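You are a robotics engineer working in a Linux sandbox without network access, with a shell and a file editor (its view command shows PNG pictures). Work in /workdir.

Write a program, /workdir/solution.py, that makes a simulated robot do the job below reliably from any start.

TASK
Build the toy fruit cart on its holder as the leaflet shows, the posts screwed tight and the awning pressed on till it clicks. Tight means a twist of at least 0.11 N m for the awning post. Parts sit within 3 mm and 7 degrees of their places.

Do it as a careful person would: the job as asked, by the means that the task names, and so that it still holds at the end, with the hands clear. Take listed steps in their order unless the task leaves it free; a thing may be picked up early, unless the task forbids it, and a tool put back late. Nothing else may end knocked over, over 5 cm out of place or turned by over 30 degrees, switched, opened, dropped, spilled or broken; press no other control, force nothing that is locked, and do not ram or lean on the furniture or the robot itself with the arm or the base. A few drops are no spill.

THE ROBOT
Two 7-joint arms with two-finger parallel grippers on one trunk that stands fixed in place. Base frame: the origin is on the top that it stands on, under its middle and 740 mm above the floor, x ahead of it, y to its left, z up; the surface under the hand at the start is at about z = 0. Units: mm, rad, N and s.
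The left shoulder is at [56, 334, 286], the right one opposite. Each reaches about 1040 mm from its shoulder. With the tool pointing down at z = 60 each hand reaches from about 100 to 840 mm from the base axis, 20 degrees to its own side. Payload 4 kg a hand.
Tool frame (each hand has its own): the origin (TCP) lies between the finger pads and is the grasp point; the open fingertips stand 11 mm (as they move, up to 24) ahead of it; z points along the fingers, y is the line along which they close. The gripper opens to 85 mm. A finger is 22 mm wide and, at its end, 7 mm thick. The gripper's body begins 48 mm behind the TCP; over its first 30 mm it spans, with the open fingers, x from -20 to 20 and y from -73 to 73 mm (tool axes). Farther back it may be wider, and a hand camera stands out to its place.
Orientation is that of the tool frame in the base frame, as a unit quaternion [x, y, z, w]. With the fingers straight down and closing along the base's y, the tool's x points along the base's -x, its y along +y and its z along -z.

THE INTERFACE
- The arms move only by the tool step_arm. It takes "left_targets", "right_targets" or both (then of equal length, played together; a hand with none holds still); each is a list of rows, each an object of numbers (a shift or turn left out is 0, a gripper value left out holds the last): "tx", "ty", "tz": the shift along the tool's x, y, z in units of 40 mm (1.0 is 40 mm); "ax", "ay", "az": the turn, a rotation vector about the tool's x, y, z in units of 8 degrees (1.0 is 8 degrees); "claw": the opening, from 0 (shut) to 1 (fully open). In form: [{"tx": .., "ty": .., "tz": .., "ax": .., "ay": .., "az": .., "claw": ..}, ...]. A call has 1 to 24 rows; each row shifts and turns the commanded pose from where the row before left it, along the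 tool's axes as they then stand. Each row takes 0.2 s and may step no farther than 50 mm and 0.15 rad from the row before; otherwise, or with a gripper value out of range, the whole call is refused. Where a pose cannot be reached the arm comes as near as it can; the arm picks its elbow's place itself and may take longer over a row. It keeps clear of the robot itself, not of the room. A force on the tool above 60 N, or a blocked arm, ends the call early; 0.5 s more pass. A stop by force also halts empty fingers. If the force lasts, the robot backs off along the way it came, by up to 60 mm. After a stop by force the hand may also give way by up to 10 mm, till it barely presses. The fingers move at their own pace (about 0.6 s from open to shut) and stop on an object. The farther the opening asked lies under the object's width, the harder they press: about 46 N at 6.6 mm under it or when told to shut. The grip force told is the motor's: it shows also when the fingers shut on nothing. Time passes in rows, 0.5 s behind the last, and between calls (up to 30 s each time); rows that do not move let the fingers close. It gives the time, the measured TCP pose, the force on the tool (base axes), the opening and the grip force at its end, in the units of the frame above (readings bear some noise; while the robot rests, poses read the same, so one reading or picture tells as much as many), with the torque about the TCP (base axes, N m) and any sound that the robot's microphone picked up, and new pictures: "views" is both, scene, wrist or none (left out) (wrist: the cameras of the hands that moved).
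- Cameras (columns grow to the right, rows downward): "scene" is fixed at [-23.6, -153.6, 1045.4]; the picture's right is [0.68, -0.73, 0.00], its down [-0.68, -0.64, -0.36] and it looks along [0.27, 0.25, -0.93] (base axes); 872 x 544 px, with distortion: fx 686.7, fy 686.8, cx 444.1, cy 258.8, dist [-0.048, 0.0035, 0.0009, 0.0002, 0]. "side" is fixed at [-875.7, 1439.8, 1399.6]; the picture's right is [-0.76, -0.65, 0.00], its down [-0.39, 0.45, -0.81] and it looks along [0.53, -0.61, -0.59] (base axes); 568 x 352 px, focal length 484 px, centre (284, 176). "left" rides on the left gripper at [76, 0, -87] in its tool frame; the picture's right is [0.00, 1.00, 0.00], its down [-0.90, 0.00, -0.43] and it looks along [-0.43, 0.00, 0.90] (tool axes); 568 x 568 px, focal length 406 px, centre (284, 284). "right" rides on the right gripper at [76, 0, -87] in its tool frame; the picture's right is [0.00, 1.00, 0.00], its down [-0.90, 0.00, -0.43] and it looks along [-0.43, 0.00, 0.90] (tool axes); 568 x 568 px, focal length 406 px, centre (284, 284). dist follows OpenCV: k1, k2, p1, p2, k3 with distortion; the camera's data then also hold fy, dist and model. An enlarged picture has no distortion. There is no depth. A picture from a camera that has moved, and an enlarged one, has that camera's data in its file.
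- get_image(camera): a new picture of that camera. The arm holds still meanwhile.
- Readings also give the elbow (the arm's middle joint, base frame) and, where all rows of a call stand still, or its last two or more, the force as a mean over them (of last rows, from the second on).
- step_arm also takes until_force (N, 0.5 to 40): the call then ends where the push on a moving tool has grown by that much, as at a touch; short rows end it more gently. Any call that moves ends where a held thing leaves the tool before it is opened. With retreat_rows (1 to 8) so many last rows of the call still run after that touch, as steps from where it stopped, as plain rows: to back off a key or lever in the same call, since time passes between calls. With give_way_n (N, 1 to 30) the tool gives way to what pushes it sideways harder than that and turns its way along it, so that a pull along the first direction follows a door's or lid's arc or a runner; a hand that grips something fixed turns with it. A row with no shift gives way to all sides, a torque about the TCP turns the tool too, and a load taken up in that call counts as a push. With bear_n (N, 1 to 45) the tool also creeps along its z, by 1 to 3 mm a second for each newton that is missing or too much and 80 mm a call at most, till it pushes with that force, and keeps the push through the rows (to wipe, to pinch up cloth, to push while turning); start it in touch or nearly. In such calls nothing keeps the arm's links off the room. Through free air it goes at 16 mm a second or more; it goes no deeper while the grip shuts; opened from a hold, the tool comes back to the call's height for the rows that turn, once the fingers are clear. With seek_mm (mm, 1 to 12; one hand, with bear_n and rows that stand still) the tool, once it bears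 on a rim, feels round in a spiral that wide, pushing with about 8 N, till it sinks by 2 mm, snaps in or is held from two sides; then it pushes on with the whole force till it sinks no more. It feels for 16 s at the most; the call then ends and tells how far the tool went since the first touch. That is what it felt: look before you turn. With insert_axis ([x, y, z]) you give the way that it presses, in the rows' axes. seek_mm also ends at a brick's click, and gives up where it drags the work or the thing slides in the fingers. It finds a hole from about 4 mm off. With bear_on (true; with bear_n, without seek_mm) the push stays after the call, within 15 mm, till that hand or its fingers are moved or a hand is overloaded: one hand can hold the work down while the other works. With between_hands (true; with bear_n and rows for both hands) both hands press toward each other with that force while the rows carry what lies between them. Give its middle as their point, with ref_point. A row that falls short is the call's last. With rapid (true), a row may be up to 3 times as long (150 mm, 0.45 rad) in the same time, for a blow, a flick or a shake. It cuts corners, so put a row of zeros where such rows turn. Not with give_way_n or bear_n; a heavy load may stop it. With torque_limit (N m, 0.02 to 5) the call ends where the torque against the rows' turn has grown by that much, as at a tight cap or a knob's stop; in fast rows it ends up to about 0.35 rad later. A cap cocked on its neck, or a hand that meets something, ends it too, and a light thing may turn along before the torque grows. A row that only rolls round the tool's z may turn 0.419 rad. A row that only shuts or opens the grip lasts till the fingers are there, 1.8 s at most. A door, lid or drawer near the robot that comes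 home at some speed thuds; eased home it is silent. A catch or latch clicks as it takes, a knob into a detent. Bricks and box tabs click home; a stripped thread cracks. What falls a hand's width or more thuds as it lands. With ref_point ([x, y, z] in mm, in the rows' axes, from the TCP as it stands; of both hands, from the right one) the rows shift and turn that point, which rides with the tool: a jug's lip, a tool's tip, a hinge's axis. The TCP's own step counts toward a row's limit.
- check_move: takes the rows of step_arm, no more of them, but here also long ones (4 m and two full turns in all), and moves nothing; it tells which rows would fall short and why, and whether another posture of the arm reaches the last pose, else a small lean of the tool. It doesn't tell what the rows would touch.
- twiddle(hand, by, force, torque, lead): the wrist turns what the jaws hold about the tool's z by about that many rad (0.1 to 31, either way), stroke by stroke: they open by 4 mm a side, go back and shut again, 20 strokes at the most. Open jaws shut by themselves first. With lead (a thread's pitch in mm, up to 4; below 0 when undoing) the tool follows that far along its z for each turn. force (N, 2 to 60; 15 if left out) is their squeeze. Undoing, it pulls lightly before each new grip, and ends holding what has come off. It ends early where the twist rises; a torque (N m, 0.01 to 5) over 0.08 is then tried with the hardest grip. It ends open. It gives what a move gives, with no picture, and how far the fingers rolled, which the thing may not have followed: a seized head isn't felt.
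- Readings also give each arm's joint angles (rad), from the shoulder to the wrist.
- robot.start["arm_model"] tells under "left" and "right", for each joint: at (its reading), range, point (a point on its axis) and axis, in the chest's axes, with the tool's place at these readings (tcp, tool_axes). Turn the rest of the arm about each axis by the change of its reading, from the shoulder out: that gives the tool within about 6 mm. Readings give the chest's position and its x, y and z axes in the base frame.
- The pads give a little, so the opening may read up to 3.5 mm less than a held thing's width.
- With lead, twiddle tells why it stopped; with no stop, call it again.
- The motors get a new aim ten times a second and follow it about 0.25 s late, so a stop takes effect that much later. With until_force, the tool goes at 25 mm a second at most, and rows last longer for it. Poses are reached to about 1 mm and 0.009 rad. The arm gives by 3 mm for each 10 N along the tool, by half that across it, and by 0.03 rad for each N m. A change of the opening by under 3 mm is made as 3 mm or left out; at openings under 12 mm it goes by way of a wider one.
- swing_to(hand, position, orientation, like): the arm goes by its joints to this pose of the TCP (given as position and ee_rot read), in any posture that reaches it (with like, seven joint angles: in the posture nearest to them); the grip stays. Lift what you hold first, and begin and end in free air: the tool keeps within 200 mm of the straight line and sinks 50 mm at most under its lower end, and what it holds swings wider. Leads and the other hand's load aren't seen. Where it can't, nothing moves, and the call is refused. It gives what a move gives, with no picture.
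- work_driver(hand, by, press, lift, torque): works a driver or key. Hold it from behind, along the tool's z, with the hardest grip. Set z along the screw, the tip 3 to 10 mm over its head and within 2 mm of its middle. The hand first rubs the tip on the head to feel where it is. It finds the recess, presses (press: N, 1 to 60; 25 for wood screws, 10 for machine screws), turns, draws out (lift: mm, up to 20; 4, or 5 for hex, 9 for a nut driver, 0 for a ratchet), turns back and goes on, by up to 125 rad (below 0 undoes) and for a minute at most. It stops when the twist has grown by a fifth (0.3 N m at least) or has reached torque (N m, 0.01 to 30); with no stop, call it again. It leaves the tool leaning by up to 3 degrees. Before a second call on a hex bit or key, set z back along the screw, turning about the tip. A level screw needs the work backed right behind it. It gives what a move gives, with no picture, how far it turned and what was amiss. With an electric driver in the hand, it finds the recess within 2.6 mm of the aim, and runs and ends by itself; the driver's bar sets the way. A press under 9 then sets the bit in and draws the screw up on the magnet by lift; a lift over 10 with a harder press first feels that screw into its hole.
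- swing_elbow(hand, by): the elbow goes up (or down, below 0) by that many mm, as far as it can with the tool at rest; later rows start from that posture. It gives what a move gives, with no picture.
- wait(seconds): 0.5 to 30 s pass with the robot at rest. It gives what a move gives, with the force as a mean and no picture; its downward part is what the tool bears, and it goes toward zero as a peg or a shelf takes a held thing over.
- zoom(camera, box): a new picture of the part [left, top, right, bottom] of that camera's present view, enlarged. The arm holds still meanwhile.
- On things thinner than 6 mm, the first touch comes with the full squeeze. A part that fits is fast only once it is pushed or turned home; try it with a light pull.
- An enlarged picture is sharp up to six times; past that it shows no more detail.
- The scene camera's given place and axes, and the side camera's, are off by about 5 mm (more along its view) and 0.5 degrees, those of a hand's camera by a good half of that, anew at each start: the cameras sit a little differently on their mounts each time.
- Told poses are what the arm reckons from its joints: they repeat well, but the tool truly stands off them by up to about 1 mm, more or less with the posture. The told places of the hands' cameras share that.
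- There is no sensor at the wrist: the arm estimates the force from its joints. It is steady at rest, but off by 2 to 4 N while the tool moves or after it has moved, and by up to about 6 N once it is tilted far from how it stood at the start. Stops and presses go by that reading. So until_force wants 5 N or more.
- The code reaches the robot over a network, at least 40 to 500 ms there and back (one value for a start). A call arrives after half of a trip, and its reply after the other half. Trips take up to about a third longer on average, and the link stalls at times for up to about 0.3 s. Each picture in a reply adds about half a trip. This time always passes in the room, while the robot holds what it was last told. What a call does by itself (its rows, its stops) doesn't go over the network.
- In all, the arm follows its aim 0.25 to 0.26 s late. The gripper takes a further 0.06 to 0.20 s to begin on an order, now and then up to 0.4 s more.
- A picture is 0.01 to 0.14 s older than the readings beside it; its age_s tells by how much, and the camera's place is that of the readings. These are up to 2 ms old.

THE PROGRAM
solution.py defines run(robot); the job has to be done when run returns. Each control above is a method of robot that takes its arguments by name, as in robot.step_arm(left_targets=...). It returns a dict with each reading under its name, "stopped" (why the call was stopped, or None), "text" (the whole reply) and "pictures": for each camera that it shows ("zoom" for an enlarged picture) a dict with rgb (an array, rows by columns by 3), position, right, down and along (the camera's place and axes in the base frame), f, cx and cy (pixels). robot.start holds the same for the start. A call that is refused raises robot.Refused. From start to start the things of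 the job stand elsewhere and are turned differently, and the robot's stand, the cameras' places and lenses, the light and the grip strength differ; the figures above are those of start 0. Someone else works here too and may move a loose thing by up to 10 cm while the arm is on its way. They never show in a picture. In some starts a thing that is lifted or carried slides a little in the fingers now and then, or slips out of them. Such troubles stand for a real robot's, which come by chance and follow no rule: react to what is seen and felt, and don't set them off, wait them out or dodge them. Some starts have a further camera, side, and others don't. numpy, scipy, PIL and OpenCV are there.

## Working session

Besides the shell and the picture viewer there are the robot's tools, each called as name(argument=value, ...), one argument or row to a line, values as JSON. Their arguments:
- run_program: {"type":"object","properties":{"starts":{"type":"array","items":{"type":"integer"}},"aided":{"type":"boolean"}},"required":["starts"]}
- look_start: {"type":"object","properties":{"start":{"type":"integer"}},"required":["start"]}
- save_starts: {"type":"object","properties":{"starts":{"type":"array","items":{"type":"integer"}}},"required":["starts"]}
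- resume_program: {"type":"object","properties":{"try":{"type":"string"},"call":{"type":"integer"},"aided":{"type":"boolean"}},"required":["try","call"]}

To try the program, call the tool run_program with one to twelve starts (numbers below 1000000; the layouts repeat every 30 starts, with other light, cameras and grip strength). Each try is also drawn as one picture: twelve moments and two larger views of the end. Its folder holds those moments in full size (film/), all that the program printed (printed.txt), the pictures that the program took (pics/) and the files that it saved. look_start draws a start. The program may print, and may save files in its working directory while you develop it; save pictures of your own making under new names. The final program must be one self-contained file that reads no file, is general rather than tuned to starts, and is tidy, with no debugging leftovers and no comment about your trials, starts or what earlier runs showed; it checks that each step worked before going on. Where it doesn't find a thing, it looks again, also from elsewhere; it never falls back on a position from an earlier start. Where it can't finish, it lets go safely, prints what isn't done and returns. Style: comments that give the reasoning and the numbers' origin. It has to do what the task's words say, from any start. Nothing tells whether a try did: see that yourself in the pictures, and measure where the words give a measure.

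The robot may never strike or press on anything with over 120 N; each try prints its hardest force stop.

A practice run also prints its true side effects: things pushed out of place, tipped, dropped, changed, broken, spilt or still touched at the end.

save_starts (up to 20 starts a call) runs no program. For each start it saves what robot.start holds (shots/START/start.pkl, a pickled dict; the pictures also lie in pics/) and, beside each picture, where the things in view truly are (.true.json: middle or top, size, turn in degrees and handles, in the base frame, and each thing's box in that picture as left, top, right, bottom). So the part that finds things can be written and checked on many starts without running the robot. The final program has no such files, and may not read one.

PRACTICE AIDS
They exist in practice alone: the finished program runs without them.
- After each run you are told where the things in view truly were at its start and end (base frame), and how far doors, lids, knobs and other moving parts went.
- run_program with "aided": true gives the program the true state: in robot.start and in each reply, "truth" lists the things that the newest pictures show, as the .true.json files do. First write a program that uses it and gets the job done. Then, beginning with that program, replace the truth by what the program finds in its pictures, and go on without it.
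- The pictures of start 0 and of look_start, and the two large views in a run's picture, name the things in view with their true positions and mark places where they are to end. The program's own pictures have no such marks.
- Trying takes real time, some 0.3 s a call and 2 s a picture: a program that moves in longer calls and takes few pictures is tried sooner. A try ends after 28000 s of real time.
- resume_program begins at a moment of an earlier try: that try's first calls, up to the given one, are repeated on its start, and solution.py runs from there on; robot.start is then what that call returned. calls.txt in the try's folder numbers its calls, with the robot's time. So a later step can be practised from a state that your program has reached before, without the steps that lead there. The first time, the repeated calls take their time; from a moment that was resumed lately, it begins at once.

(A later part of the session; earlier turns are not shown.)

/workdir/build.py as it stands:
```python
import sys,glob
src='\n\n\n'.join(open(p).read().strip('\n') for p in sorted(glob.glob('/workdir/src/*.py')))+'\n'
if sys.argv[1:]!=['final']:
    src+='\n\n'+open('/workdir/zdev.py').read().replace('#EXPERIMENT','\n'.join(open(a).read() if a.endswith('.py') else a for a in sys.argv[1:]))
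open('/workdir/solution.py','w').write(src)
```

run_program(
  starts=[357,358,359,360,361,362,363,364,365,366,367,368],
)

```text
start 357: the program ran to its end; ended at 1369 s after 380 calls; force stops 0; side effects: none; picture: runs/061_start357/film.png
truly, at the start (base frame, mm): cart chassis middle [172.0, 404.0, 21.0], turned 104.0 degrees; wheel set middle [159.0, 210.0, 25.0], turned 29.0 degrees; wheel set middle [305.0, 410.0, 26.0], turned -96.0 degrees; pull handle middle [116.0, 28.0, 8.0], turned 113.0 degrees; cart deck middle [374.0, 89.0, 5.0], turned -90.0 degrees; purple fruit punnet middle [178.0, -314.0, 15.0], turned 91.0 degrees; orange fruit punnet middle [356.0, -304.0, 15.0], turned 12.0 degrees; green fruit punnet middle [54.0, -203.0, 15.0], turned -13.0 degrees; fruit sign middle [317.0, 302.0, 25.0], turned -74.0 degrees; awning post middle [229.0, -198.0, 55.0], turned -100.0 degrees; awning post middle [323.0, -150.0, 55.0], turned -101.0 degrees; striped awning middle [498.0, -163.0, 18.0], turned 39.0 degrees; leaflet middle [519.0, 270.0, 133.0], turned -90.0 degrees; sign rest middle [317.0, 302.0, 7.0], turned -74.0 degrees; wheel rest middle [309.0, 446.0, 15.0], turned -96.0 degrees
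truly, at the end (base frame, mm): cart chassis middle [245.0, 130.0, 37.0], turned -91.0 degrees; wheel set middle [245.0, 80.0, 30.0], turned 89.0 degrees; wheel set middle [245.0, 180.0, 31.0], turned -91.0 degrees; pull handle middle [247.0, 243.0, 28.0], turned -90.0 degrees; cart deck middle [245.0, 129.0, 42.0], turned 89.0 degrees; orange fruit punnet middle [245.0, 130.0, 57.0], turned 89.0 degrees; green fruit punnet middle [245.0, 85.0, 57.0], turned 89.0 degrees; fruit sign middle [381.0, -46.0, 21.0], turned 102.0 degrees; awning post middle [244.0, 50.0, 97.0], turned -37.0 degrees; awning post middle [246.0, 210.0, 97.0], turned 174.0 degrees; striped awning middle [245.0, 130.0, 145.0], turned 89.0 degrees
Trouble: the green slipped out of the fingers
Trouble: the sign slipped out of the fingers
Trouble: there was no room to take the sign
Trouble: there was no room to take the sign
Trouble: there was no room to take the sign
Trouble: there was no room to take the sign
Trouble: there was no room to take the sign
Trouble: there was no room to take the sign
Trouble: there was no room to take the sign
Trouble: there was no room to take the sign
Trouble: there was no room to take the sign
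Trouble: there was no room to take the sign
Stopped, as too much went wrong. Not fitted: sign

start 358: the program ran to its end; ended at 1088 s after 349 calls; force stops 0; side effects: none; picture: runs/061_start358/film.png
truly, at the start (base frame, mm): cart chassis middle [315.0, 220.0, 21.0], turned -86.0 degrees; wheel set middle [414.0, 328.0, 25.0], turned 39.0 degrees; wheel set middle [371.0, 44.0, 27.0], turned -75.0 degrees; pull handle middle [191.0, 159.0, 8.0], turned -145.0 degrees; cart deck middle [439.0, -135.0, 5.0], turned -99.0 degrees; purple fruit punnet middle [645.0, -207.0, 15.0], turned 14.0 degrees; orange fruit punnet middle [263.0, -10.0, 15.0], turned 90.0 degrees; green fruit punnet middle [299.0, -359.0, 15.0], turned 79.0 degrees; fruit sign middle [462.0, 51.0, 25.0], turned -105.0 degrees; awning post middle [331.0, -267.0, 55.0], turned -68.0 degrees; awning post middle [481.0, -473.0, 55.0], turned -86.0 degrees; striped awning middle [500.0, -340.0, 18.0], turned -90.0 degrees; wheel rest middle [428.0, 219.0, 15.0], turned -73.0 degrees; leaflet middle [619.0, 70.0, 133.0], turned -90.0 degrees; sign rest middle [462.0, 51.0, 7.0], turned -105.0 degrees; taped carton middle [650.0, 420.0, 55.0], turned -88.0 degrees
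truly, at the end (base frame, mm): cart chassis middle [345.0, -70.0, 37.0], turned -90.0 degrees; wheel set middle [345.0, -120.0, 30.0], turned 90.0 degrees; wheel set middle [345.0, -20.0, 30.0], turned 90.0 degrees; pull handle middle [345.0, 44.0, 28.0], turned -91.0 degrees; cart deck middle [345.0, -69.0, 42.0], turned -90.0 degrees; purple fruit punnet middle [345.0, -25.0, 57.0], turned 90.0 degrees; orange fruit punnet middle [345.0, -69.0, 57.0], turned 89.0 degrees; green fruit punnet middle [346.0, -113.0, 57.0], turned 90.0 degrees; fruit sign middle [345.0, -70.0, 170.0], turned -89.0 degrees; awning post middle [345.0, 10.0, 97.0], turned -151.0 degrees; awning post middle [345.0, -150.0, 97.0], turned -170.0 degrees; striped awning middle [345.0, -70.0, 145.0], turned 90.0 degrees
The cart is built.

start 359: the program ran to its end; ended at 988 s after 289 calls; force stops 0; side effects: none; picture: runs/061_start359/film.png
truly, at the start (base frame, mm): cart chassis middle [224.0, 400.0, 21.0], turned 178.0 degrees; wheel set middle [486.0, 467.0, 25.0], turned 77.0 degrees; wheel set middle [342.0, 137.0, 27.0], turned -167.0 degrees; pull handle middle [220.0, 123.0, 8.0], turned 3.0 degrees; cart deck middle [431.0, 28.0, 5.0], turned -91.0 degrees; purple fruit punnet middle [332.0, -243.0, 15.0], turned 112.0 degrees; orange fruit punnet middle [413.0, -413.0, 15.0], turned -105.0 degrees; green fruit punnet middle [255.0, -100.0, 15.0], turned -59.0 degrees; fruit sign middle [450.0, 174.0, 25.0], turned -84.0 degrees; awning post middle [418.0, -270.0, 55.0], turned -115.0 degrees; awning post middle [387.0, -326.0, 55.0], turned -87.0 degrees; striped awning middle [519.0, -161.0, 18.0], turned -178.0 degrees; leaflet middle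 [619.0, 170.0, 133.0], turned -90.0 degrees; sign rest middle [450.0, 174.0, 7.0], turned -84.0 degrees; wheel rest middle [425.0, 330.0, 15.0], turned -90.0 degrees
truly, at the end (base frame, mm): cart chassis middle [345.0, 30.0, 37.0], turned -91.0 degrees; wheel set middle [346.0, -20.0, 30.0], turned 90.0 degrees; wheel set middle [344.0, 80.0, 30.0], turned 90.0 degrees; pull handle middle [345.0, 143.0, 28.0], turned -89.0 degrees; cart deck middle [345.0, 31.0, 42.0], turned 90.0 degrees; purple fruit punnet middle [345.0, 75.0, 57.0], turned -90.0 degrees; orange fruit punnet middle [345.0, 30.0, 57.0], turned 90.0 degrees; green fruit punnet middle [345.0, -14.0, 57.0], turned -90.0 degrees; fruit sign middle [345.0, 30.0, 170.0], turned -91.0 degrees; awning post middle [344.0, -50.0, 97.0], turned -177.0 degrees; striped awning middle [345.0, 30.0, 145.0], turned 89.0 degrees
The cart is built.

start 360: the program ran to its end; ended at 985 s after 296 calls; force stops 0; side effects: none; picture: runs/061_start360/film.png
truly, at the start (base frame, mm): cart chassis middle [228.0, 403.0, 21.0], turned -174.0 degrees; wheel set middle [283.0, 280.0, 25.0], turned 54.0 degrees; wheel set middle [43.0, 156.0, 25.0], turned 93.0 degrees; pull handle middle [187.0, 94.0, 8.0], turned 107.0 degrees; cart deck middle [432.0, 80.0, 5.0], turned -96.0 degrees; purple fruit punnet middle [331.0, -336.0, 15.0], turned -38.0 degrees; orange fruit punnet middle [181.0, -25.0, 15.0], turned -55.0 degrees; green fruit punnet middle [92.0, -95.0, 15.0], turned -32.0 degrees; fruit sign middle [422.0, 265.0, 25.0], turned -101.0 degrees; awning post middle [508.0, -259.0, 55.0], turned -105.0 degrees; awning post middle [438.0, -332.0, 55.0], turned -93.0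 degrees; striped awning middle [506.0, -148.0, 18.0], turned -10.0 degrees; wheel rest middle [425.0, 380.0, 15.0], turned -90.0 degrees; leaflet middle [616.0, 213.0, 133.0], turned -91.0 degrees; sign rest middle [422.0, 265.0, 7.0], turned -101.0 degrees; taped carton middle [650.0, 570.0, 55.0], turned -88.0 degrees
truly, at the end (base frame, mm): cart chassis middle [345.0, 80.0, 37.0], turned -89.0 degrees; wheel set middle [345.0, 130.0, 30.0], turned -89.0 degrees; wheel set middle [346.0, 30.0, 30.0], turned -88.0 degrees; pull handle middle [345.0, 193.0, 28.0], turned -93.0 degrees; cart deck middle [346.0, 80.0, 42.0], turned 91.0 degrees; purple fruit punnet middle [345.0, 124.0, 57.0], turned 91.0 degrees; orange fruit punnet middle [346.0, 80.0, 57.0], turned 91.0 degrees; green fruit punnet middle [346.0, 36.0, 57.0], turned -89.0 degrees; fruit sign middle [346.0, 80.0, 170.0], turned -89.0 degrees; awning post middle [344.0, 160.0, 97.0], turned 171.0 degrees; awning post middle [346.0, 0.0, 97.0], turned 0.0 degrees; striped awning middle [345.0, 80.0, 145.0], turned 91.0 degrees
The cart is built.

start 361: the program ran to its end; ended at 1241 s after 341 calls; force stops 0; side effects: none; picture: runs/061_start361/film.png
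truly, at the start (base frame, mm): cart chassis middle [265.0, 375.0, 21.0], turned 103.0 degrees; wheel set middle [441.0, 437.0, 25.0], turned -47.0 degrees; wheel set middle [266.0, 188.0, 25.0], turned -133.0 degrees; pull handle middle [128.0, 39.0, 8.0], turned 121.0 degrees; cart deck middle [393.0, -38.0, 5.0], turned -93.0 degrees; purple fruit punnet middle [375.0, -198.0, 15.0], turned -16.0 degrees; orange fruit punnet middle [96.0, -175.0, 15.0], turned 95.0 degrees; green fruit punnet middle [216.0, -250.0, 15.0], turned -158.0 degrees; fruit sign middle [408.0, 110.0, 25.0], turned -107.0 degrees; awning post middle [281.0, -389.0, 55.0], turned -97.0 degrees; awning post middle [241.0, -338.0, 55.0], turned -95.0 degrees; striped awning middle [507.0, -316.0, 18.0], turned -14.0 degrees; leaflet middle [569.0, 120.0, 133.0], turned -90.0 degrees; sign rest middle [408.0, 110.0, 7.0], turned -107.0 degrees; wheel rest middle [375.0, 280.0, 15.0], turned -90.0 degrees; taped carton middle [600.0, 470.0, 55.0], turned -88.0 degrees
truly, at the end (base frame, mm): cart chassis middle [295.0, -20.0, 37.0], turned -90.0 degrees; wheel set middle [295.0, -70.0, 30.0], turned -90.0 degrees; wheel set middle [296.0, 30.0, 30.0], turned 90.0 degrees; pull handle middle [295.0, 93.0, 28.0], turned -91.0 degrees; cart deck middle [295.0, -20.0, 42.0], turned -90.0 degrees; purple fruit punnet middle [295.0, 25.0, 57.0], turned 90.0 degrees; orange fruit punnet middle [295.0, -20.0, 57.0], turned 90.0 degrees; green fruit punnet middle [296.0, -63.0, 57.0], turned 90.0 degrees; fruit sign middle [295.0, -20.0, 170.0], turned -91.0 degrees; awning post middle [295.0, -100.0, 97.0], turned -86.0 degrees; awning post middle [295.0, 60.0, 97.0], turned 56.0 degrees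; striped awning middle [295.0, -20.0, 145.0], turned 90.0 degrees
Trouble: the wheels slipped out of the fingers
The cart is built.

start 362: the program ran to its end; ended at 972 s after 287 calls; force stops 0; side effects: none; picture: runs/061_start362/film.png
truly, at the start (base frame, mm): cart chassis middle [207.0, 241.0, 21.0], turned 76.0 degrees; wheel set middle [335.0, 215.0, 25.0], turned -50.0 degrees; wheel set middle [320.0, 361.0, 25.0], turned -65.0 degrees; pull handle middle [251.0, -96.0, 8.0], turned -160.0 degrees; cart deck middle [441.0, 9.0, 5.0], turned -82.0 degrees; purple fruit punnet middle [539.0, -305.0, 15.0], turned -78.0 degrees; orange fruit punnet middle [171.0, -1.0, 15.0], turned 112.0 degrees; green fruit punnet middle [381.0, -412.0, 15.0], turned -176.0 degrees; fruit sign middle [453.0, 189.0, 25.0], turned -100.0 degrees; awning post middle [307.0, -300.0, 55.0], turned -94.0 degrees; awning post middle [374.0, -287.0, 55.0], turned -62.0 degrees; striped awning middle [566.0, -177.0, 18.0], turned -15.0 degrees; leaflet middle [615.0, 126.0, 133.0], turned -89.0 degrees; sign rest middle [453.0, 189.0, 7.0], turned -100.0 degrees; wheel rest middle [425.0, 330.0, 15.0], turned -90.0 degrees
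truly, at the end (base frame, mm): cart chassis middle [345.0, 31.0, 37.0], turned -90.0 degrees; wheel set middle [346.0, 80.0, 30.0], turned 91.0 degrees; wheel set middle [346.0, -20.0, 30.0], turned -89.0 degrees; pull handle middle [345.0, 144.0, 28.0], turned -91.0 degrees; cart deck middle [344.0, 31.0, 42.0], turned -90.0 degrees; purple fruit punnet middle [344.0, 75.0, 57.0], turned 90.0 degrees; orange fruit punnet middle [345.0, 31.0, 57.0], turned -90.0 degrees; green fruit punnet middle [345.0, -14.0, 57.0], turned -90.0 degrees; fruit sign middle [345.0, 31.0, 170.0], turned 90.0 degrees; awning post middle [345.0, -49.0, 97.0], turned 162.0 degrees; awning post middle [345.0, 111.0, 97.0], turned -147.0 degrees; striped awning middle [345.0, 31.0, 145.0], turned 90.0 degrees
The cart is built.

start 363: the program ran to its end; ended at 981 s after 295 calls; force stops 0; side effects: none; picture: runs/061_start363/film.png
truly, at the start (base frame, mm): cart chassis middle [307.0, 242.0, 21.0], turned -88.0 degrees; wheel set middle [459.0, 249.0, 26.0], turned -93.0 degrees; wheel set middle [420.0, 373.0, 25.0], turned 105.0 degrees; pull handle middle [243.0, 55.0, 8.0], turned 83.0 degrees; cart deck middle [459.0, -172.0, 5.0], turned -87.0 degrees; purple fruit punnet middle [316.0, -492.0, 15.0], turned 80.0 degrees; orange fruit punnet middle [183.0, -236.0, 15.0], turned -147.0 degrees; green fruit punnet middle [263.0, -373.0, 15.0], turned 12.0 degrees; fruit sign middle [382.0, 153.0, 25.0], turned -83.0 degrees; awning post middle [360.0, -329.0, 55.0], turned -70.0 degrees; awning post middle [433.0, -448.0, 55.0], turned -103.0 degrees; striped awning middle [597.0, -376.0, 18.0], turned -13.0 degrees; sign rest middle [382.0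, 153.0, 7.0], turned -83.0 degrees; leaflet middle [618.0, 39.0, 133.0], turned -91.0 degrees; wheel rest middle [458.0, 213.0, 15.0], turned -93.0 degrees
truly, at the end (base frame, mm): cart chassis middle [345.0, -69.0, 37.0], turned -90.0 degrees; wheel set middle [345.0, -119.0, 30.0], turned -90.0 degrees; wheel set middle [346.0, -20.0, 30.0], turned -91.0 degrees; pull handle middle [346.0, 44.0, 28.0], turned -92.0 degrees; cart deck middle [345.0, -69.0, 42.0], turned -90.0 degrees; purple fruit punnet middle [345.0, -25.0, 57.0], turned 90.0 degrees; orange fruit punnet middle [346.0, -69.0, 57.0], turned 90.0 degrees; green fruit punnet middle [345.0, -113.0, 57.0], turned -90.0 degrees; fruit sign middle [345.0, -70.0, 170.0], turned -90.0 degrees; awning post middle [345.0, -149.0, 97.0], turned 22.0 degrees; awning post middle [345.0, 11.0, 97.0], turned -7.0 degrees; striped awning middle [345.0, -69.0, 145.0], turned 90.0 degrees
The cart is built.

start 364: the program ran to its end; ended at 1061 s after 317 calls; force stops 0; side effects: none; picture: runs/061_start364/film.png
truly, at the start (base frame, mm): cart chassis middle [237.0, 315.0, 21.0], turned 109.0 degrees; wheel set middle [421.0, 339.0, 26.0], turned -86.0 degrees; wheel set middle [363.0, 141.0, 27.0], turned -15.0 degrees; pull handle middle [251.0, 166.0, 8.0], turned -160.0 degrees; cart deck middle [456.0, 25.0, 5.0], turned -87.0 degrees; purple fruit punnet middle [525.0, -414.0, 15.0], turned -91.0 degrees; orange fruit punnet middle [219.0, -236.0, 15.0], turned -9.0 degrees; green fruit punnet middle [270.0, -67.0, 15.0], turned -79.0 degrees; fruit sign middle [450.0, 177.0, 25.0], turned -87.0 degrees; awning post middle [453.0, -288.0, 55.0], turned -112.0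 degrees; awning post middle [362.0, -335.0, 55.0], turned -101.0 degrees; striped awning middle [594.0, -220.0, 18.0], turned -22.0 degrees; leaflet middle [614.0, 170.0, 133.0], turned -91.0 degrees; sign rest middle [450.0, 177.0, 7.0], turned -87.0 degrees; wheel rest middle [424.0, 303.0, 15.0], turned -86.0 degrees; taped carton middle [650.0, 520.0, 55.0], turned -88.0 degrees
truly, at the end (base frame, mm): cart chassis middle [345.0, 31.0, 37.0], turned -89.0 degrees; wheel set middle [346.0, -20.0, 30.0], turned -89.0 degrees; wheel set middle [346.0, 80.0, 30.0], turned 91.0 degrees; pull handle middle [345.0, 144.0, 28.0], turned -91.0 degrees; cart deck middle [345.0, 30.0, 42.0], turned 90.0 degrees; purple fruit punnet middle [344.0, 74.0, 57.0], turned 91.0 degrees; orange fruit punnet middle [345.0, 30.0, 57.0], turned -90.0 degrees; green fruit punnet middle [346.0, -14.0, 57.0], turned -89.0 degrees; fruit sign middle [345.0, 31.0, 170.0], turned -90.0 degrees; awning post middle [346.0, -49.0, 97.0], turned -13.0 degrees; awning post middle [344.0, 111.0, 97.0], turned -8.0 degrees; striped awning middle [345.0, 31.0, 145.0], turned 91.0 degrees
The cart is built.

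start 365: the program ran to its end; ended at 1061 s after 322 calls; force stops 0; side effects: none; picture: runs/061_start365/film.png
truly, at the start (base frame, mm): cart chassis middle [245.0, 260.0, 21.0], turned 135.0 degrees; wheel set middle [460.0, 423.0, 25.0], turned -111.0 degrees; wheel set middle [297.0, 59.0, 25.0], turned 61.0 degrees; pull handle middle [119.0, 130.0, 8.0], turned -176.0 degrees; cart deck middle [401.0, -123.0, 5.0], turned -95.0 degrees; purple fruit punnet middle [188.0, -391.0, 15.0], turned 10.0 degrees; orange fruit punnet middle [48.0, -158.0, 15.0], turned 71.0 degrees; green fruit punnet middle [209.0, -222.0, 15.0], turned -28.0 degrees; fruit sign middle [413.0, 115.0, 25.0], turned -97.0 degrees; awning post middle [430.0, -363.0, 55.0], turned -79.0 degrees; awning post middle [344.0, -447.0, 55.0], turned -54.0 degrees; striped awning middle [582.0, -229.0, 18.0], turned -77.0 degrees; leaflet middle [569.0, 120.0, 133.0], turned -90.0 degrees; sign rest middle [413.0, 115.0, 7.0], turned -97.0 degrees; wheel rest middle [375.0, 280.0, 15.0], turned -90.0 degrees; taped carton middle [600.0, 470.0, 55.0], turned -88.0 degrees
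truly, at the end (base frame, mm): cart chassis middle [295.0, -20.0, 37.0], turned -90.0 degrees; wheel set middle [296.0, -70.0, 30.0], turned -89.0 degrees; wheel set middle [295.0, 30.0, 30.0], turned -90.0 degrees; pull handle middle [294.0, 93.0, 28.0], turned -91.0 degrees; cart deck middle [295.0, -20.0, 42.0], turned 90.0 degrees; purple fruit punnet middle [295.0, 24.0, 57.0], turned 90.0 degrees; orange fruit punnet middle [295.0, -20.0, 57.0], turned -90.0 degrees; green fruit punnet middle [295.0, -64.0, 57.0], turned -90.0 degrees; fruit sign middle [295.0, -20.0, 170.0], turned -90.0 degrees; awning post middle [295.0, -100.0, 97.0], turned -164.0 degrees; awning post middle [294.0, 60.0, 97.0], turned 42.0 degrees; striped awning middle [295.0, -20.0, 145.0], turned 90.0 degrees
The cart is built.

start 366: the program ran to its end; ended at 1062 s after 335 calls; force stops 0; side effects: none; picture: runs/061_start366/film.png
truly, at the start (base frame, mm): cart chassis middle [306.0, 215.0, 21.0], turned -89.0 degrees; wheel set middle [435.0, 379.0, 25.0], turned 63.0 degrees; wheel set middle [76.0, 169.0, 25.0], turned -92.0 degrees; pull handle middle [95.0, -3.0, 8.0], turned 104.0 degrees; cart deck middle [437.0, -133.0, 5.0], turned -92.0 degrees; purple fruit punnet middle [178.0, -172.0, 15.0], turned 36.0 degrees; orange fruit punnet middle [216.0, -323.0, 15.0], turned 170.0 degrees; green fruit punnet middle [514.0, -245.0, 15.0], turned -97.0 degrees; fruit sign middle [450.0, 34.0, 25.0], turned -77.0 degrees; awning post middle [366.0, -264.0, 55.0], turned -65.0 degrees; awning post middle [358.0, -401.0, 55.0], turned -115.0 degrees; striped awning middle [590.0, -362.0, 18.0], turned -160.0 degrees; leaflet middle [612.0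, 73.0, 133.0], turned -90.0 degrees; sign rest middle [450.0, 34.0, 7.0], turned -77.0 degrees; wheel rest middle [437.0, 238.0, 15.0], turned -66.0 degrees
truly, at the end (base frame, mm): cart chassis middle [345.0, -70.0, 37.0], turned -90.0 degrees; wheel set middle [346.0, -20.0, 30.0], turned -90.0 degrees; wheel set middle [346.0, -120.0, 30.0], turned -90.0 degrees; pull handle middle [345.0, 43.0, 28.0], turned -91.0 degrees; cart deck middle [345.0, -70.0, 42.0], turned 90.0 degrees; purple fruit punnet middle [346.0, -26.0, 57.0], turned 90.0 degrees; orange fruit punnet middle [345.0, -70.0, 57.0], turned 90.0 degrees; green fruit punnet middle [345.0, -113.0, 57.0], turned -89.0 degrees; fruit sign middle [345.0, -70.0, 170.0], turned -90.0 degrees; awning post middle [345.0, 10.0, 97.0], turned -145.0 degrees; awning post middle [346.0, -150.0, 97.0], turned 158.0 degrees; striped awning middle [345.0, -70.0, 145.0], turned 90.0 degrees
The cart is built.

start 367: the program ran to its end; ended at 1473 s after 385 calls; force stops 4, the hardest at 81 N; side effects: cart bench carton was pushed out of place; picture: runs/061_start367/film.png
truly, at the start (base frame, mm): cart chassis middle [292.0, 271.0, 21.0], turned -88.0 degrees; wheel set middle [422.0, 505.0, 25.0], turned 4.0 degrees; wheel set middle [412.0, 282.0, 26.0], turned -81.0 degrees; pull handle middle [167.0, 255.0, 8.0], turned 109.0 degrees; cart deck middle [430.0, -15.0, 5.0], turned -95.0 degrees; purple fruit punnet middle [215.0, -308.0, 15.0], turned 56.0 degrees; orange fruit punnet middle [203.0, 22.0, 15.0], turned -158.0 degrees; green fruit punnet middle [171.0, -146.0, 15.0], turned 8.0 degrees; fruit sign middle [444.0, 172.0, 25.0], turned -77.0 degrees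; awning post middle [361.0, -169.0, 55.0], turned -110.0 degrees; awning post middle [295.0, -330.0, 55.0], turned -56.0 degrees; striped awning middle [586.0, -271.0, 18.0], turned 47.0 degrees; leaflet middle [614.0, 155.0, 133.0], turned -89.0 degrees; sign rest middle [444.0, 172.0, 7.0], turned -77.0 degrees; wheel rest middle [407.0, 318.0, 15.0], turned -81.0 degrees; taped carton middle [650.0, 520.0, 55.0], turned -88.0 degrees
truly, at the end (base frame, mm): cart chassis middle [279.0, 29.0, 37.0], turned -31.0 degrees; wheel set middle [322.0, 1.0, 37.0], turned 149.0 degrees; wheel set middle [238.0, 55.0, 25.0], turned 149.0 degrees; pull handle middle [182.0, 83.0, 14.0], turned -27.0 degrees; cart deck middle [278.0, 30.0, 42.0], turned 149.0 degrees; purple fruit punnet middle [239.0, 63.0, 62.0], turned 1.0 degrees; orange fruit punnet middle [277.0, 31.0, 57.0], turned 149.0 degrees; green fruit punnet middle [313.0, 9.0, 63.0], turned 149.0 degrees; fruit sign middle [289.0, 239.0, 25.0], turned -113.0 degrees; awning post middle [204.0, 73.0, 86.0], turned -151.0 degrees; awning post middle [340.0, -8.0, 107.0], turned 30.0 degrees; striped awning middle [518.0, 26.0, 23.0], turned 70.0 degrees
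Trouble: the awning or its place does not show as it should
Trouble: the awning slipped out of the fingers
Trouble: the arm fell short of its goal
Trouble: the awning or its place does not show as it should
Trouble: the purple or its place does not show as it should
Trouble: the arm fell short of its goal
Trouble: a move was stopped: stopped in row 4 (left hand): the force on the tool passed its limit at 76 N (the readings are from after the stop); the commanded pose is now the measured one
Trouble: the arm fell short of its goal
Trouble: a move was stopped: stopped in row 4 (left hand): the force on the tool passed its limit at 73 N (the readings are from after the stop); the commanded pose is now the measured one
Trouble: the arm fell short of its goal
Trouble: a move was stopped: stopped in row 4 (left hand): the force on the tool passed its limit at 71 N (the readings are from after the stop); the commanded pose is now the measured one
Trouble: the arm fell short of its goal
Stopped, as too much went wrong. Not fitted: purple, orange, green, awning, sign
Trouble: a move was stopped: stopped in row 4 (left hand): the force on the tool passed its limit at 81 N (the readings are from after the stop); the commanded pose is now the measured one

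start 368: the program ran to its end; ended at 243 s after 60 calls; force stops 0; side effects: none; picture: runs/061_start368/film.png
truly, at the start (base frame, mm): cart chassis middle [264.0, 219.0, 21.0], turned 89.0 degrees; wheel set middle [243.0, 468.0, 25.0], turned -9.0 degrees; wheel set middle [74.0, 185.0, 25.0], turned 2.0 degrees; pull handle middle [123.0, -57.0, 8.0], turned 52.0 degrees; cart deck middle [404.0, -2.0, 5.0], turned -95.0 degrees; purple fruit punnet middle [363.0, -197.0, 15.0], turned 69.0 degrees; orange fruit punnet middle [114.0, 39.0, 15.0], turned 74.0 degrees; green fruit punnet middle [72.0, -153.0, 15.0], turned -68.0 degrees; fruit sign middle [368.0, 159.0, 25.0], turned -67.0 degrees; awning post middle [432.0, -248.0, 55.0], turned -106.0 degrees; awning post middle [309.0, -431.0, 55.0], turned -93.0 degrees; striped awning middle [532.0, -271.0, 18.0], turned -103.0 degrees; leaflet middle [566.0, 113.0, 133.0], turned -88.0 degrees; sign rest middle [368.0, 159.0, 7.0], turned -67.0 degrees; wheel rest middle [375.0, 280.0, 15.0], turned -90.0 degrees; taped carton middle [600.0, 470.0, 55.0], turned -88.0 degrees
truly, at the end (base frame, mm): cart chassis middle [264.0, 219.0, 21.0], turned 89.0 degrees; wheel set middle [243.0, 468.0, 25.0], turned -9.0 degrees; wheel set middle [74.0, 185.0, 25.0], turned 2.0 degrees; pull handle middle [123.0, -57.0, 8.0], turned 52.0 degrees; cart deck middle [404.0, -2.0, 5.0], turned -95.0 degrees; purple fruit punnet middle [363.0, -197.0, 15.0], turned 69.0 degrees; orange fruit punnet middle [114.0, 39.0, 15.0], turned 74.0 degrees; green fruit punnet middle [72.0, -153.0, 15.0], turned -68.0 degrees; fruit sign middle [368.0, 159.0, 25.0], turned -67.0 degrees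; awning post middle [432.0, -248.0, 55.0], turned -106.0 degrees; awning post middle [309.0, -431.0, 55.0], turned -93.0 degrees; striped awning middle [532.0, -271.0, 18.0], turned -103.0 degrees
Stopped, as not found: sign. Not fitted: chassis, wheels, wheels, handle, deck, post, post, purple, orange, green, awning, sign
```

View /workdir/runs/061_start367/film.png

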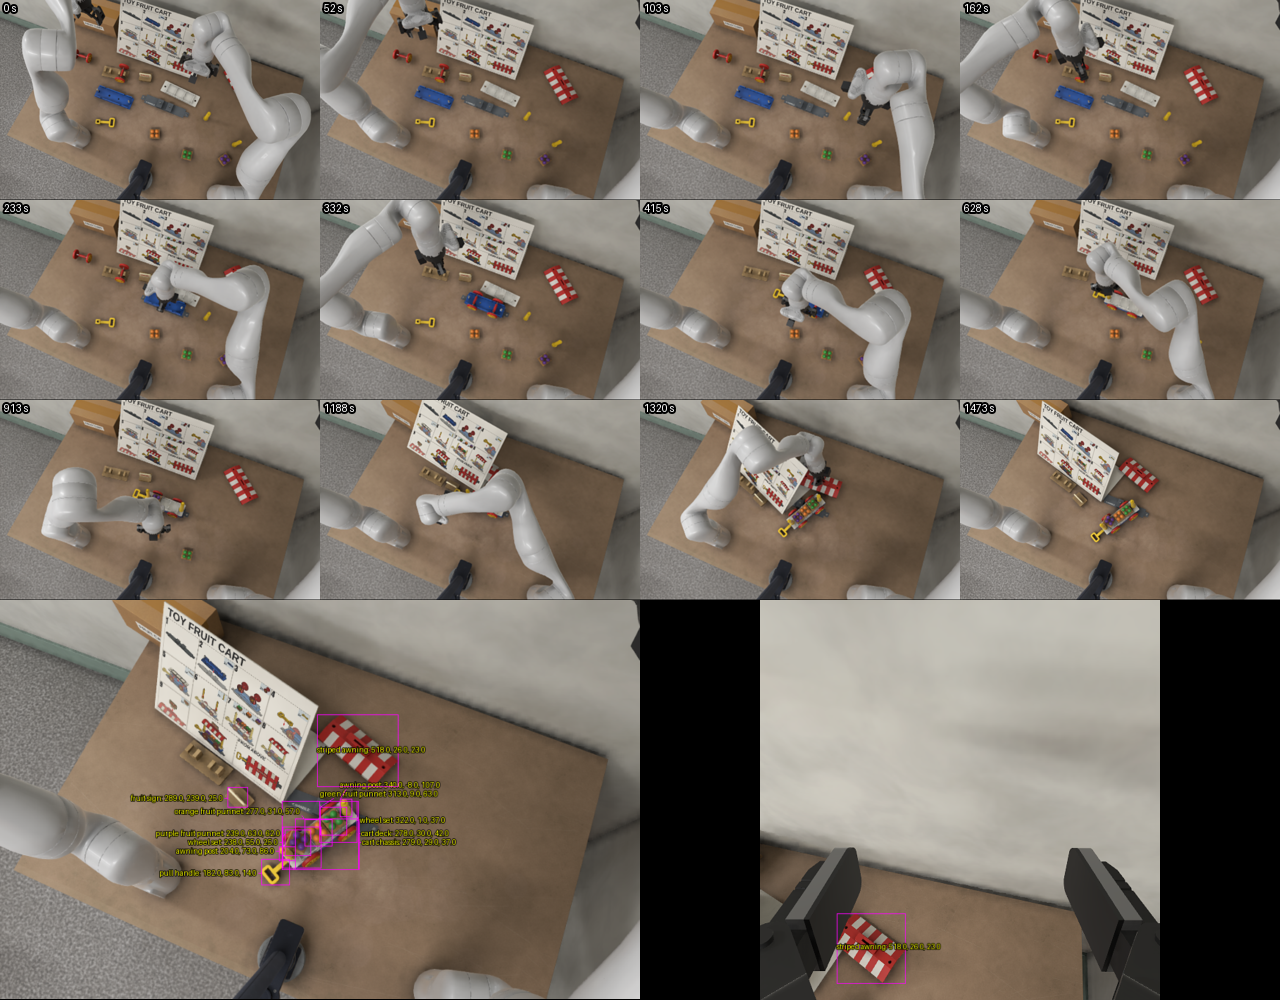

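View /workdir/runs/061_start368/film.png

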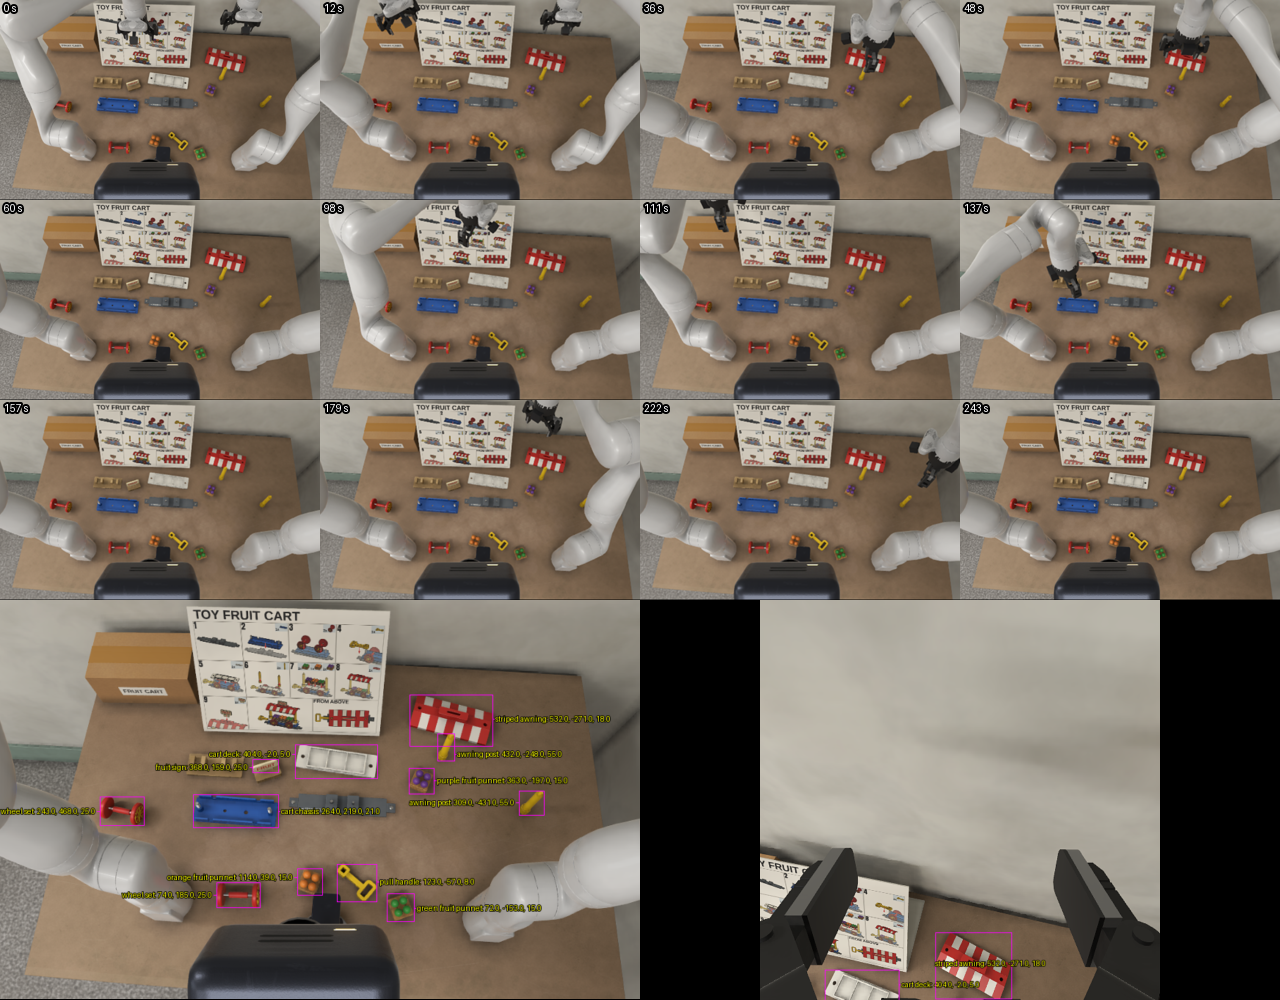

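View /workdir/runs/061_start357/film.png

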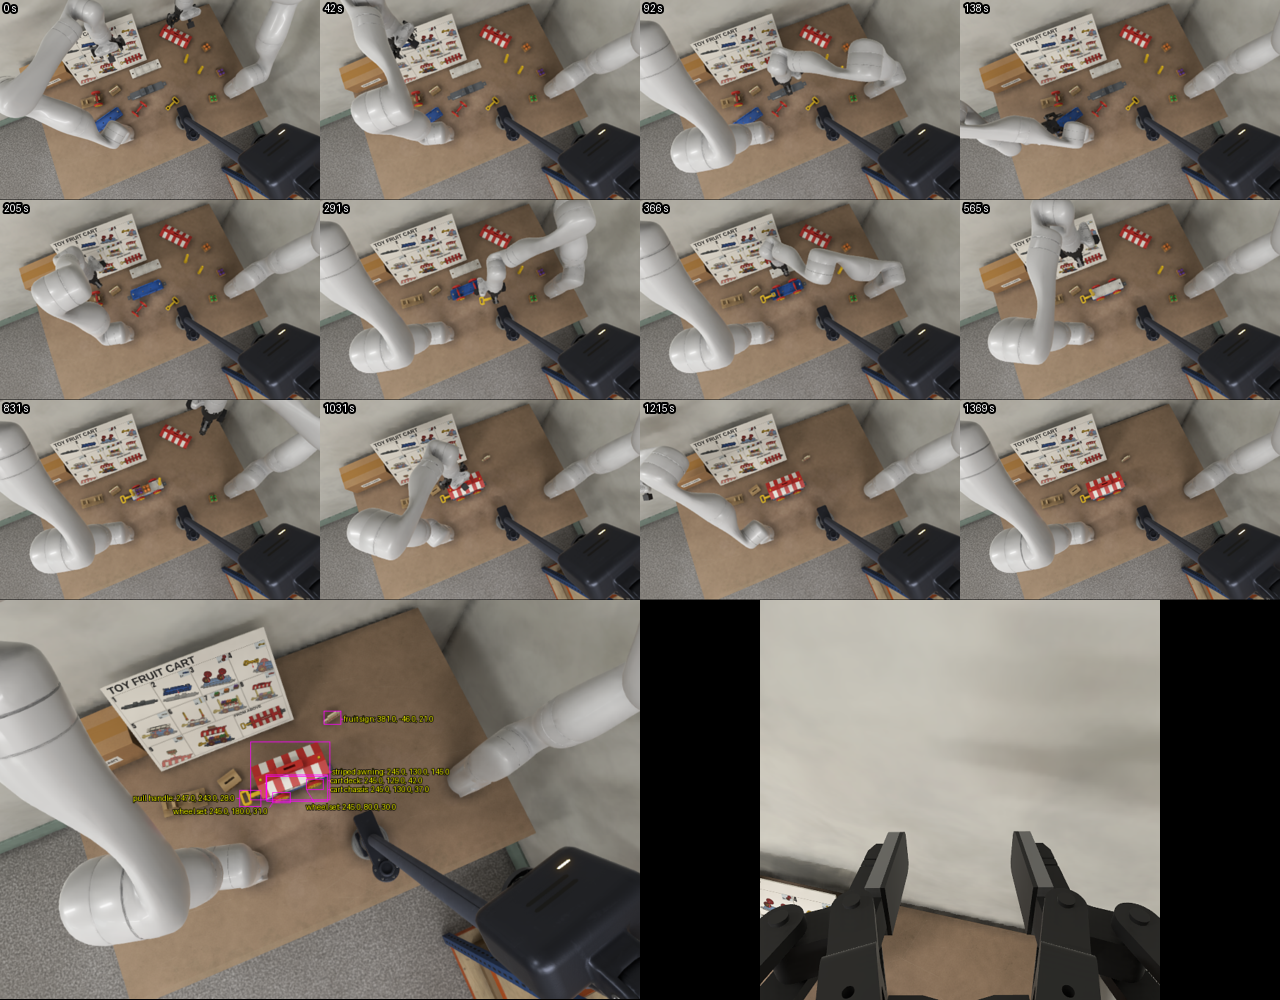

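```bash
cd /workdir && cat recs.py js.py; head -c 1500 runs/061_start367/calls.txt; ls runs/061_start367/pics | wc -l; python3 build.py
```

```text
import pickle,glob,cv2,os
def rec(run,n=10**6):
    d=f'/workdir/runs/{run}'; R=pickle.load(open(d+'/rec.pkl','rb'))
    L=[(i,c,p) for i,(_,k,r) in enumerate(R) if i for c,p in (r.get('pictures') or {}).items()]
    fs=sorted(glob.glob(d+'/pics/*.png'),key=lambda f:int(os.path.basename(f).split('_')[0]))[-len(L):]
    for (i,c,p),f in zip(L,fs):
        if 'rgb' not in p and i<=n:
            assert f.endswith(c+'.png'),(f,c,i); p['rgb']=cv2.imread(f)[...,::-1].copy()
    return R[:n+1]
# a job restored from a snapshot, with the current code, no robot
import os; os.environ['OMP_NUM_THREADS']='1'; os.environ['OPENBLAS_NUM_THREADS']='1'
import pickle,numpy as np,time
exec(compile(open('/workdir/solution.py').read(),'/workdir/solution.py','exec'))
SAVE=False; print=_print
def job_from(run,n):
    R=pickle.load(open(f'/workdir/runs/{run}/rec.pkl','rb'))
    class Rb: start=R[0][2]; Refused=KeyError
    job=Job(Rb); d=pickle.load(open(f'/workdir/runs/{run}/snaps.pkl','rb'))[n]; _restore(job,d)
    for a,p in zip(job.arms,d['aims']): a.aim=a.pose=p
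    return job
1 1.6 s step_arm
2 6.5 s swing_to
3 10.3 s step_arm
4 13.1 s step_arm
5 15.9 s step_arm
6 20.0 s step_arm
7 24.1 s step_arm
8 29.2 s step_arm
9 32.5 s swing_to
10 33.8 s step_arm
11 45.6 s swing_to
12 49.4 s step_arm
13 52.1 s step_arm
14 55.0 s step_arm
15 59.0 s step_arm
16 62.8 s step_arm
17 67.7 s step_arm
18 71.0 s swing_to
19 71.3 s get_image
20 103.0 s swing_to
21 107.0 s step_arm
22 109.7 s step_arm
23 114.2 s step_arm
24 118.7 s step_arm
25 121.4 s step_arm
26 128.2 s step_arm
27 129.3 s step_arm
28 132.7 s swing_to
29 137.1 s swing_to
30 140.6 s step_arm
31 143.2 s step_arm
32 147.7 s step_arm
33 152.2 s step_arm
34 154.9 s step_arm
35 162.1 s step_arm
36 165.6 s swing_to
37 169.7 s swing_to
38 175.6 s step_arm
39 178.8 s step_arm
40 185.4 s step_arm
41 187.0 s step_arm
42 188.5 s step_arm
43 191.9 s step_arm
44 193.7 s step_arm
45 195.5 s step_arm
46 201.4 s step_arm
47 203.0 s step_arm
48 206.8 s step_arm
49 208.4 s step_arm
50 209.8 s step_arm
51 211.7 s step_arm
52 214.3 s step_arm
53 216.0 s step_arm
54 219.3 s step_arm
55 221.2 s step_arm
56 223.0 s step_arm
57 229.1 s step_arm
58 230.3 s step_arm
59 232.9 s step_arm
60 234.6 s step_arm
61 236.4 s step_arm
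62 239.3 s step_arm
63 239.7 s get_image
64 241.6 s step_arm
65 242.9 s step_arm
66 244.7 s step_arm
67 249.4 s step_arm
68 252.9 s swing_to
69 257.0 s swing_to
70 260.7 s step_arm
71 262.1 s step_arm
72 264.4 s step_arm
73 265.8 s step_arm
74 267.8 s step_arm
75 273.8 s step_arm
76 275.6 s step_arm
77 277.5288
```

run_program(
  starts=[357,367,368],
)

```text
start 357: the program ran to its end; ended at 432 s after 137 calls; force stops 0; side effects: none; picture: runs/062_start357/film.png
truly, at the start (base frame, mm): cart chassis middle [172.0, 404.0, 21.0], turned 104.0 degrees; wheel set middle [159.0, 210.0, 25.0], turned 29.0 degrees; wheel set middle [305.0, 410.0, 26.0], turned -96.0 degrees; pull handle middle [116.0, 28.0, 8.0], turned 113.0 degrees; cart deck middle [374.0, 89.0, 5.0], turned -90.0 degrees; purple fruit punnet middle [178.0, -314.0, 15.0], turned 91.0 degrees; orange fruit punnet middle [356.0, -304.0, 15.0], turned 12.0 degrees; green fruit punnet middle [54.0, -203.0, 15.0], turned -13.0 degrees; fruit sign middle [317.0, 302.0, 25.0], turned -74.0 degrees; awning post middle [229.0, -198.0, 55.0], turned -100.0 degrees; awning post middle [323.0, -150.0, 55.0], turned -101.0 degrees; striped awning middle [498.0, -163.0, 18.0], turned 39.0 degrees; leaflet middle [519.0, 270.0, 133.0], turned -90.0 degrees; sign rest middle [317.0, 302.0, 7.0], turned -74.0 degrees; wheel rest middle [309.0, 446.0, 15.0], turned -96.0 degrees
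truly, at the end (base frame, mm): cart chassis middle [245.0, 130.0, 37.0], turned -90.0 degrees; wheel set middle [245.0, 81.0, 30.0], turned 89.0 degrees; wheel set middle [246.0, 180.0, 30.0], turned -90.0 degrees; pull handle middle [95.0, 102.0, 17.0], turned 140.0 degrees; cart deck middle [374.0, 89.0, 5.0], turned -90.0 degrees; purple fruit punnet middle [178.0, -314.0, 15.0], turned 91.0 degrees; orange fruit punnet middle [356.0, -304.0, 15.0], turned 12.0 degrees; green fruit punnet middle [54.0, -203.0, 15.0], turned -13.0 degrees; fruit sign middle [317.0, 302.0, 25.0], turned -74.0 degrees; awning post middle [229.0, -198.0, 55.0], turned -100.0 degrees; awning post middle [323.0, -150.0, 55.0], turned -101.0 degrees; striped awning middle [498.0, -163.0, 18.0], turned 39.0 degrees; sign rest middle [317.0, 302.0, 7.0], turned -74.0 degrees; leaflet middle [519.0, 270.0, 133.0], turned -90.0 degrees; wheel rest middle [309.0, 446.0, 15.0], turned -96.0 degrees
EXC RuntimeError('dev stop, thrice the same')

start 367: the program ran to its end; ended at 1315 s after 344 calls; force stops 0; side effects: cart bench carton was pushed out of place; picture: runs/062_start367/film.png
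truly, at the start (base frame, mm): cart chassis middle [292.0, 271.0, 21.0], turned -88.0 degrees; wheel set middle [422.0, 505.0, 25.0], turned 4.0 degrees; wheel set middle [412.0, 282.0, 26.0], turned -81.0 degrees; pull handle middle [167.0, 255.0, 8.0], turned 109.0 degrees; cart deck middle [430.0, -15.0, 5.0], turned -95.0 degrees; purple fruit punnet middle [215.0, -308.0, 15.0], turned 56.0 degrees; orange fruit punnet middle [203.0, 22.0, 15.0], turned -158.0 degrees; green fruit punnet middle [171.0, -146.0, 15.0], turned 8.0 degrees; fruit sign middle [444.0, 172.0, 25.0], turned -77.0 degrees; awning post middle [361.0, -169.0, 55.0], turned -110.0 degrees; awning post middle [295.0, -330.0, 55.0], turned -56.0 degrees; striped awning middle [586.0, -271.0, 18.0], turned 47.0 degrees; leaflet middle [614.0, 155.0, 133.0], turned -89.0 degrees; sign rest middle [444.0, 172.0, 7.0], turned -77.0 degrees; wheel rest middle [407.0, 318.0, 15.0], turned -81.0 degrees; taped carton middle [650.0, 520.0, 55.0], turned -88.0 degrees
truly, at the end (base frame, mm): cart chassis middle [345.0, 30.0, 37.0], turned -89.0 degrees; wheel set middle [170.0, 109.0, 25.0], turned -74.0 degrees; wheel set middle [345.0, -20.0, 30.0], turned -89.0 degrees; pull handle middle [343.0, 143.0, 28.0], turned -89.0 degrees; cart deck middle [345.0, 31.0, 42.0], turned 91.0 degrees; purple fruit punnet middle [344.0, 74.0, 57.0], turned 91.0 degrees; orange fruit punnet middle [345.0, 31.0, 57.0], turned -89.0 degrees; green fruit punnet middle [346.0, -14.0, 57.0], turned 91.0 degrees; fruit sign middle [345.0, 30.0, 170.0], turned -89.0 degrees; awning post middle [346.0, -50.0, 97.0], turned -34.0 degrees; awning post middle [344.0, 110.0, 97.0], turned -138.0 degrees; striped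 awning middle [345.0, 30.0, 145.0], turned -89.0 degrees

start 368: the program ran to its end; ended at 244 s after 59 calls; force stops 0; side effects: none; picture: runs/062_start368/film.png
truly, at the start (base frame, mm): cart chassis middle [264.0, 219.0, 21.0], turned 89.0 degrees; wheel set middle [243.0, 468.0, 25.0], turned -9.0 degrees; wheel set middle [74.0, 185.0, 25.0], turned 2.0 degrees; pull handle middle [123.0, -57.0, 8.0], turned 52.0 degrees; cart deck middle [404.0, -2.0, 5.0], turned -95.0 degrees; purple fruit punnet middle [363.0, -197.0, 15.0], turned 69.0 degrees; orange fruit punnet middle [114.0, 39.0, 15.0], turned 74.0 degrees; green fruit punnet middle [72.0, -153.0, 15.0], turned -68.0 degrees; fruit sign middle [368.0, 159.0, 25.0], turned -67.0 degrees; awning post middle [432.0, -248.0, 55.0], turned -106.0 degrees; awning post middle [309.0, -431.0, 55.0], turned -93.0 degrees; striped awning middle [532.0, -271.0, 18.0], turned -103.0 degrees; leaflet middle [566.0, 113.0, 133.0], turned -88.0 degrees; sign rest middle [368.0, 159.0, 7.0], turned -67.0 degrees; wheel rest middle [375.0, 280.0, 15.0], turned -90.0 degrees; taped carton middle [600.0, 470.0, 55.0], turned -88.0 degrees
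truly, at the end (base frame, mm): cart chassis middle [264.0, 219.0, 21.0], turned 89.0 degrees; wheel set middle [243.0, 468.0, 25.0], turned -9.0 degrees; wheel set middle [74.0, 185.0, 25.0], turned 2.0 degrees; pull handle middle [123.0, -57.0, 8.0], turned 52.0 degrees; cart deck middle [404.0, -2.0, 5.0], turned -95.0 degrees; purple fruit punnet middle [363.0, -197.0, 15.0], turned 69.0 degrees; orange fruit punnet middle [114.0, 39.0, 15.0], turned 74.0 degrees; green fruit punnet middle [72.0, -153.0, 15.0], turned -68.0 degrees; fruit sign middle [368.0, 159.0, 25.0], turned -67.0 degrees; awning post middle [432.0, -248.0, 55.0], turned -106.0 degrees; awning post middle [309.0, -431.0, 55.0], turned -93.0 degrees; striped awning middle [532.0, -271.0, 18.0], turned -103.0 degrees
```

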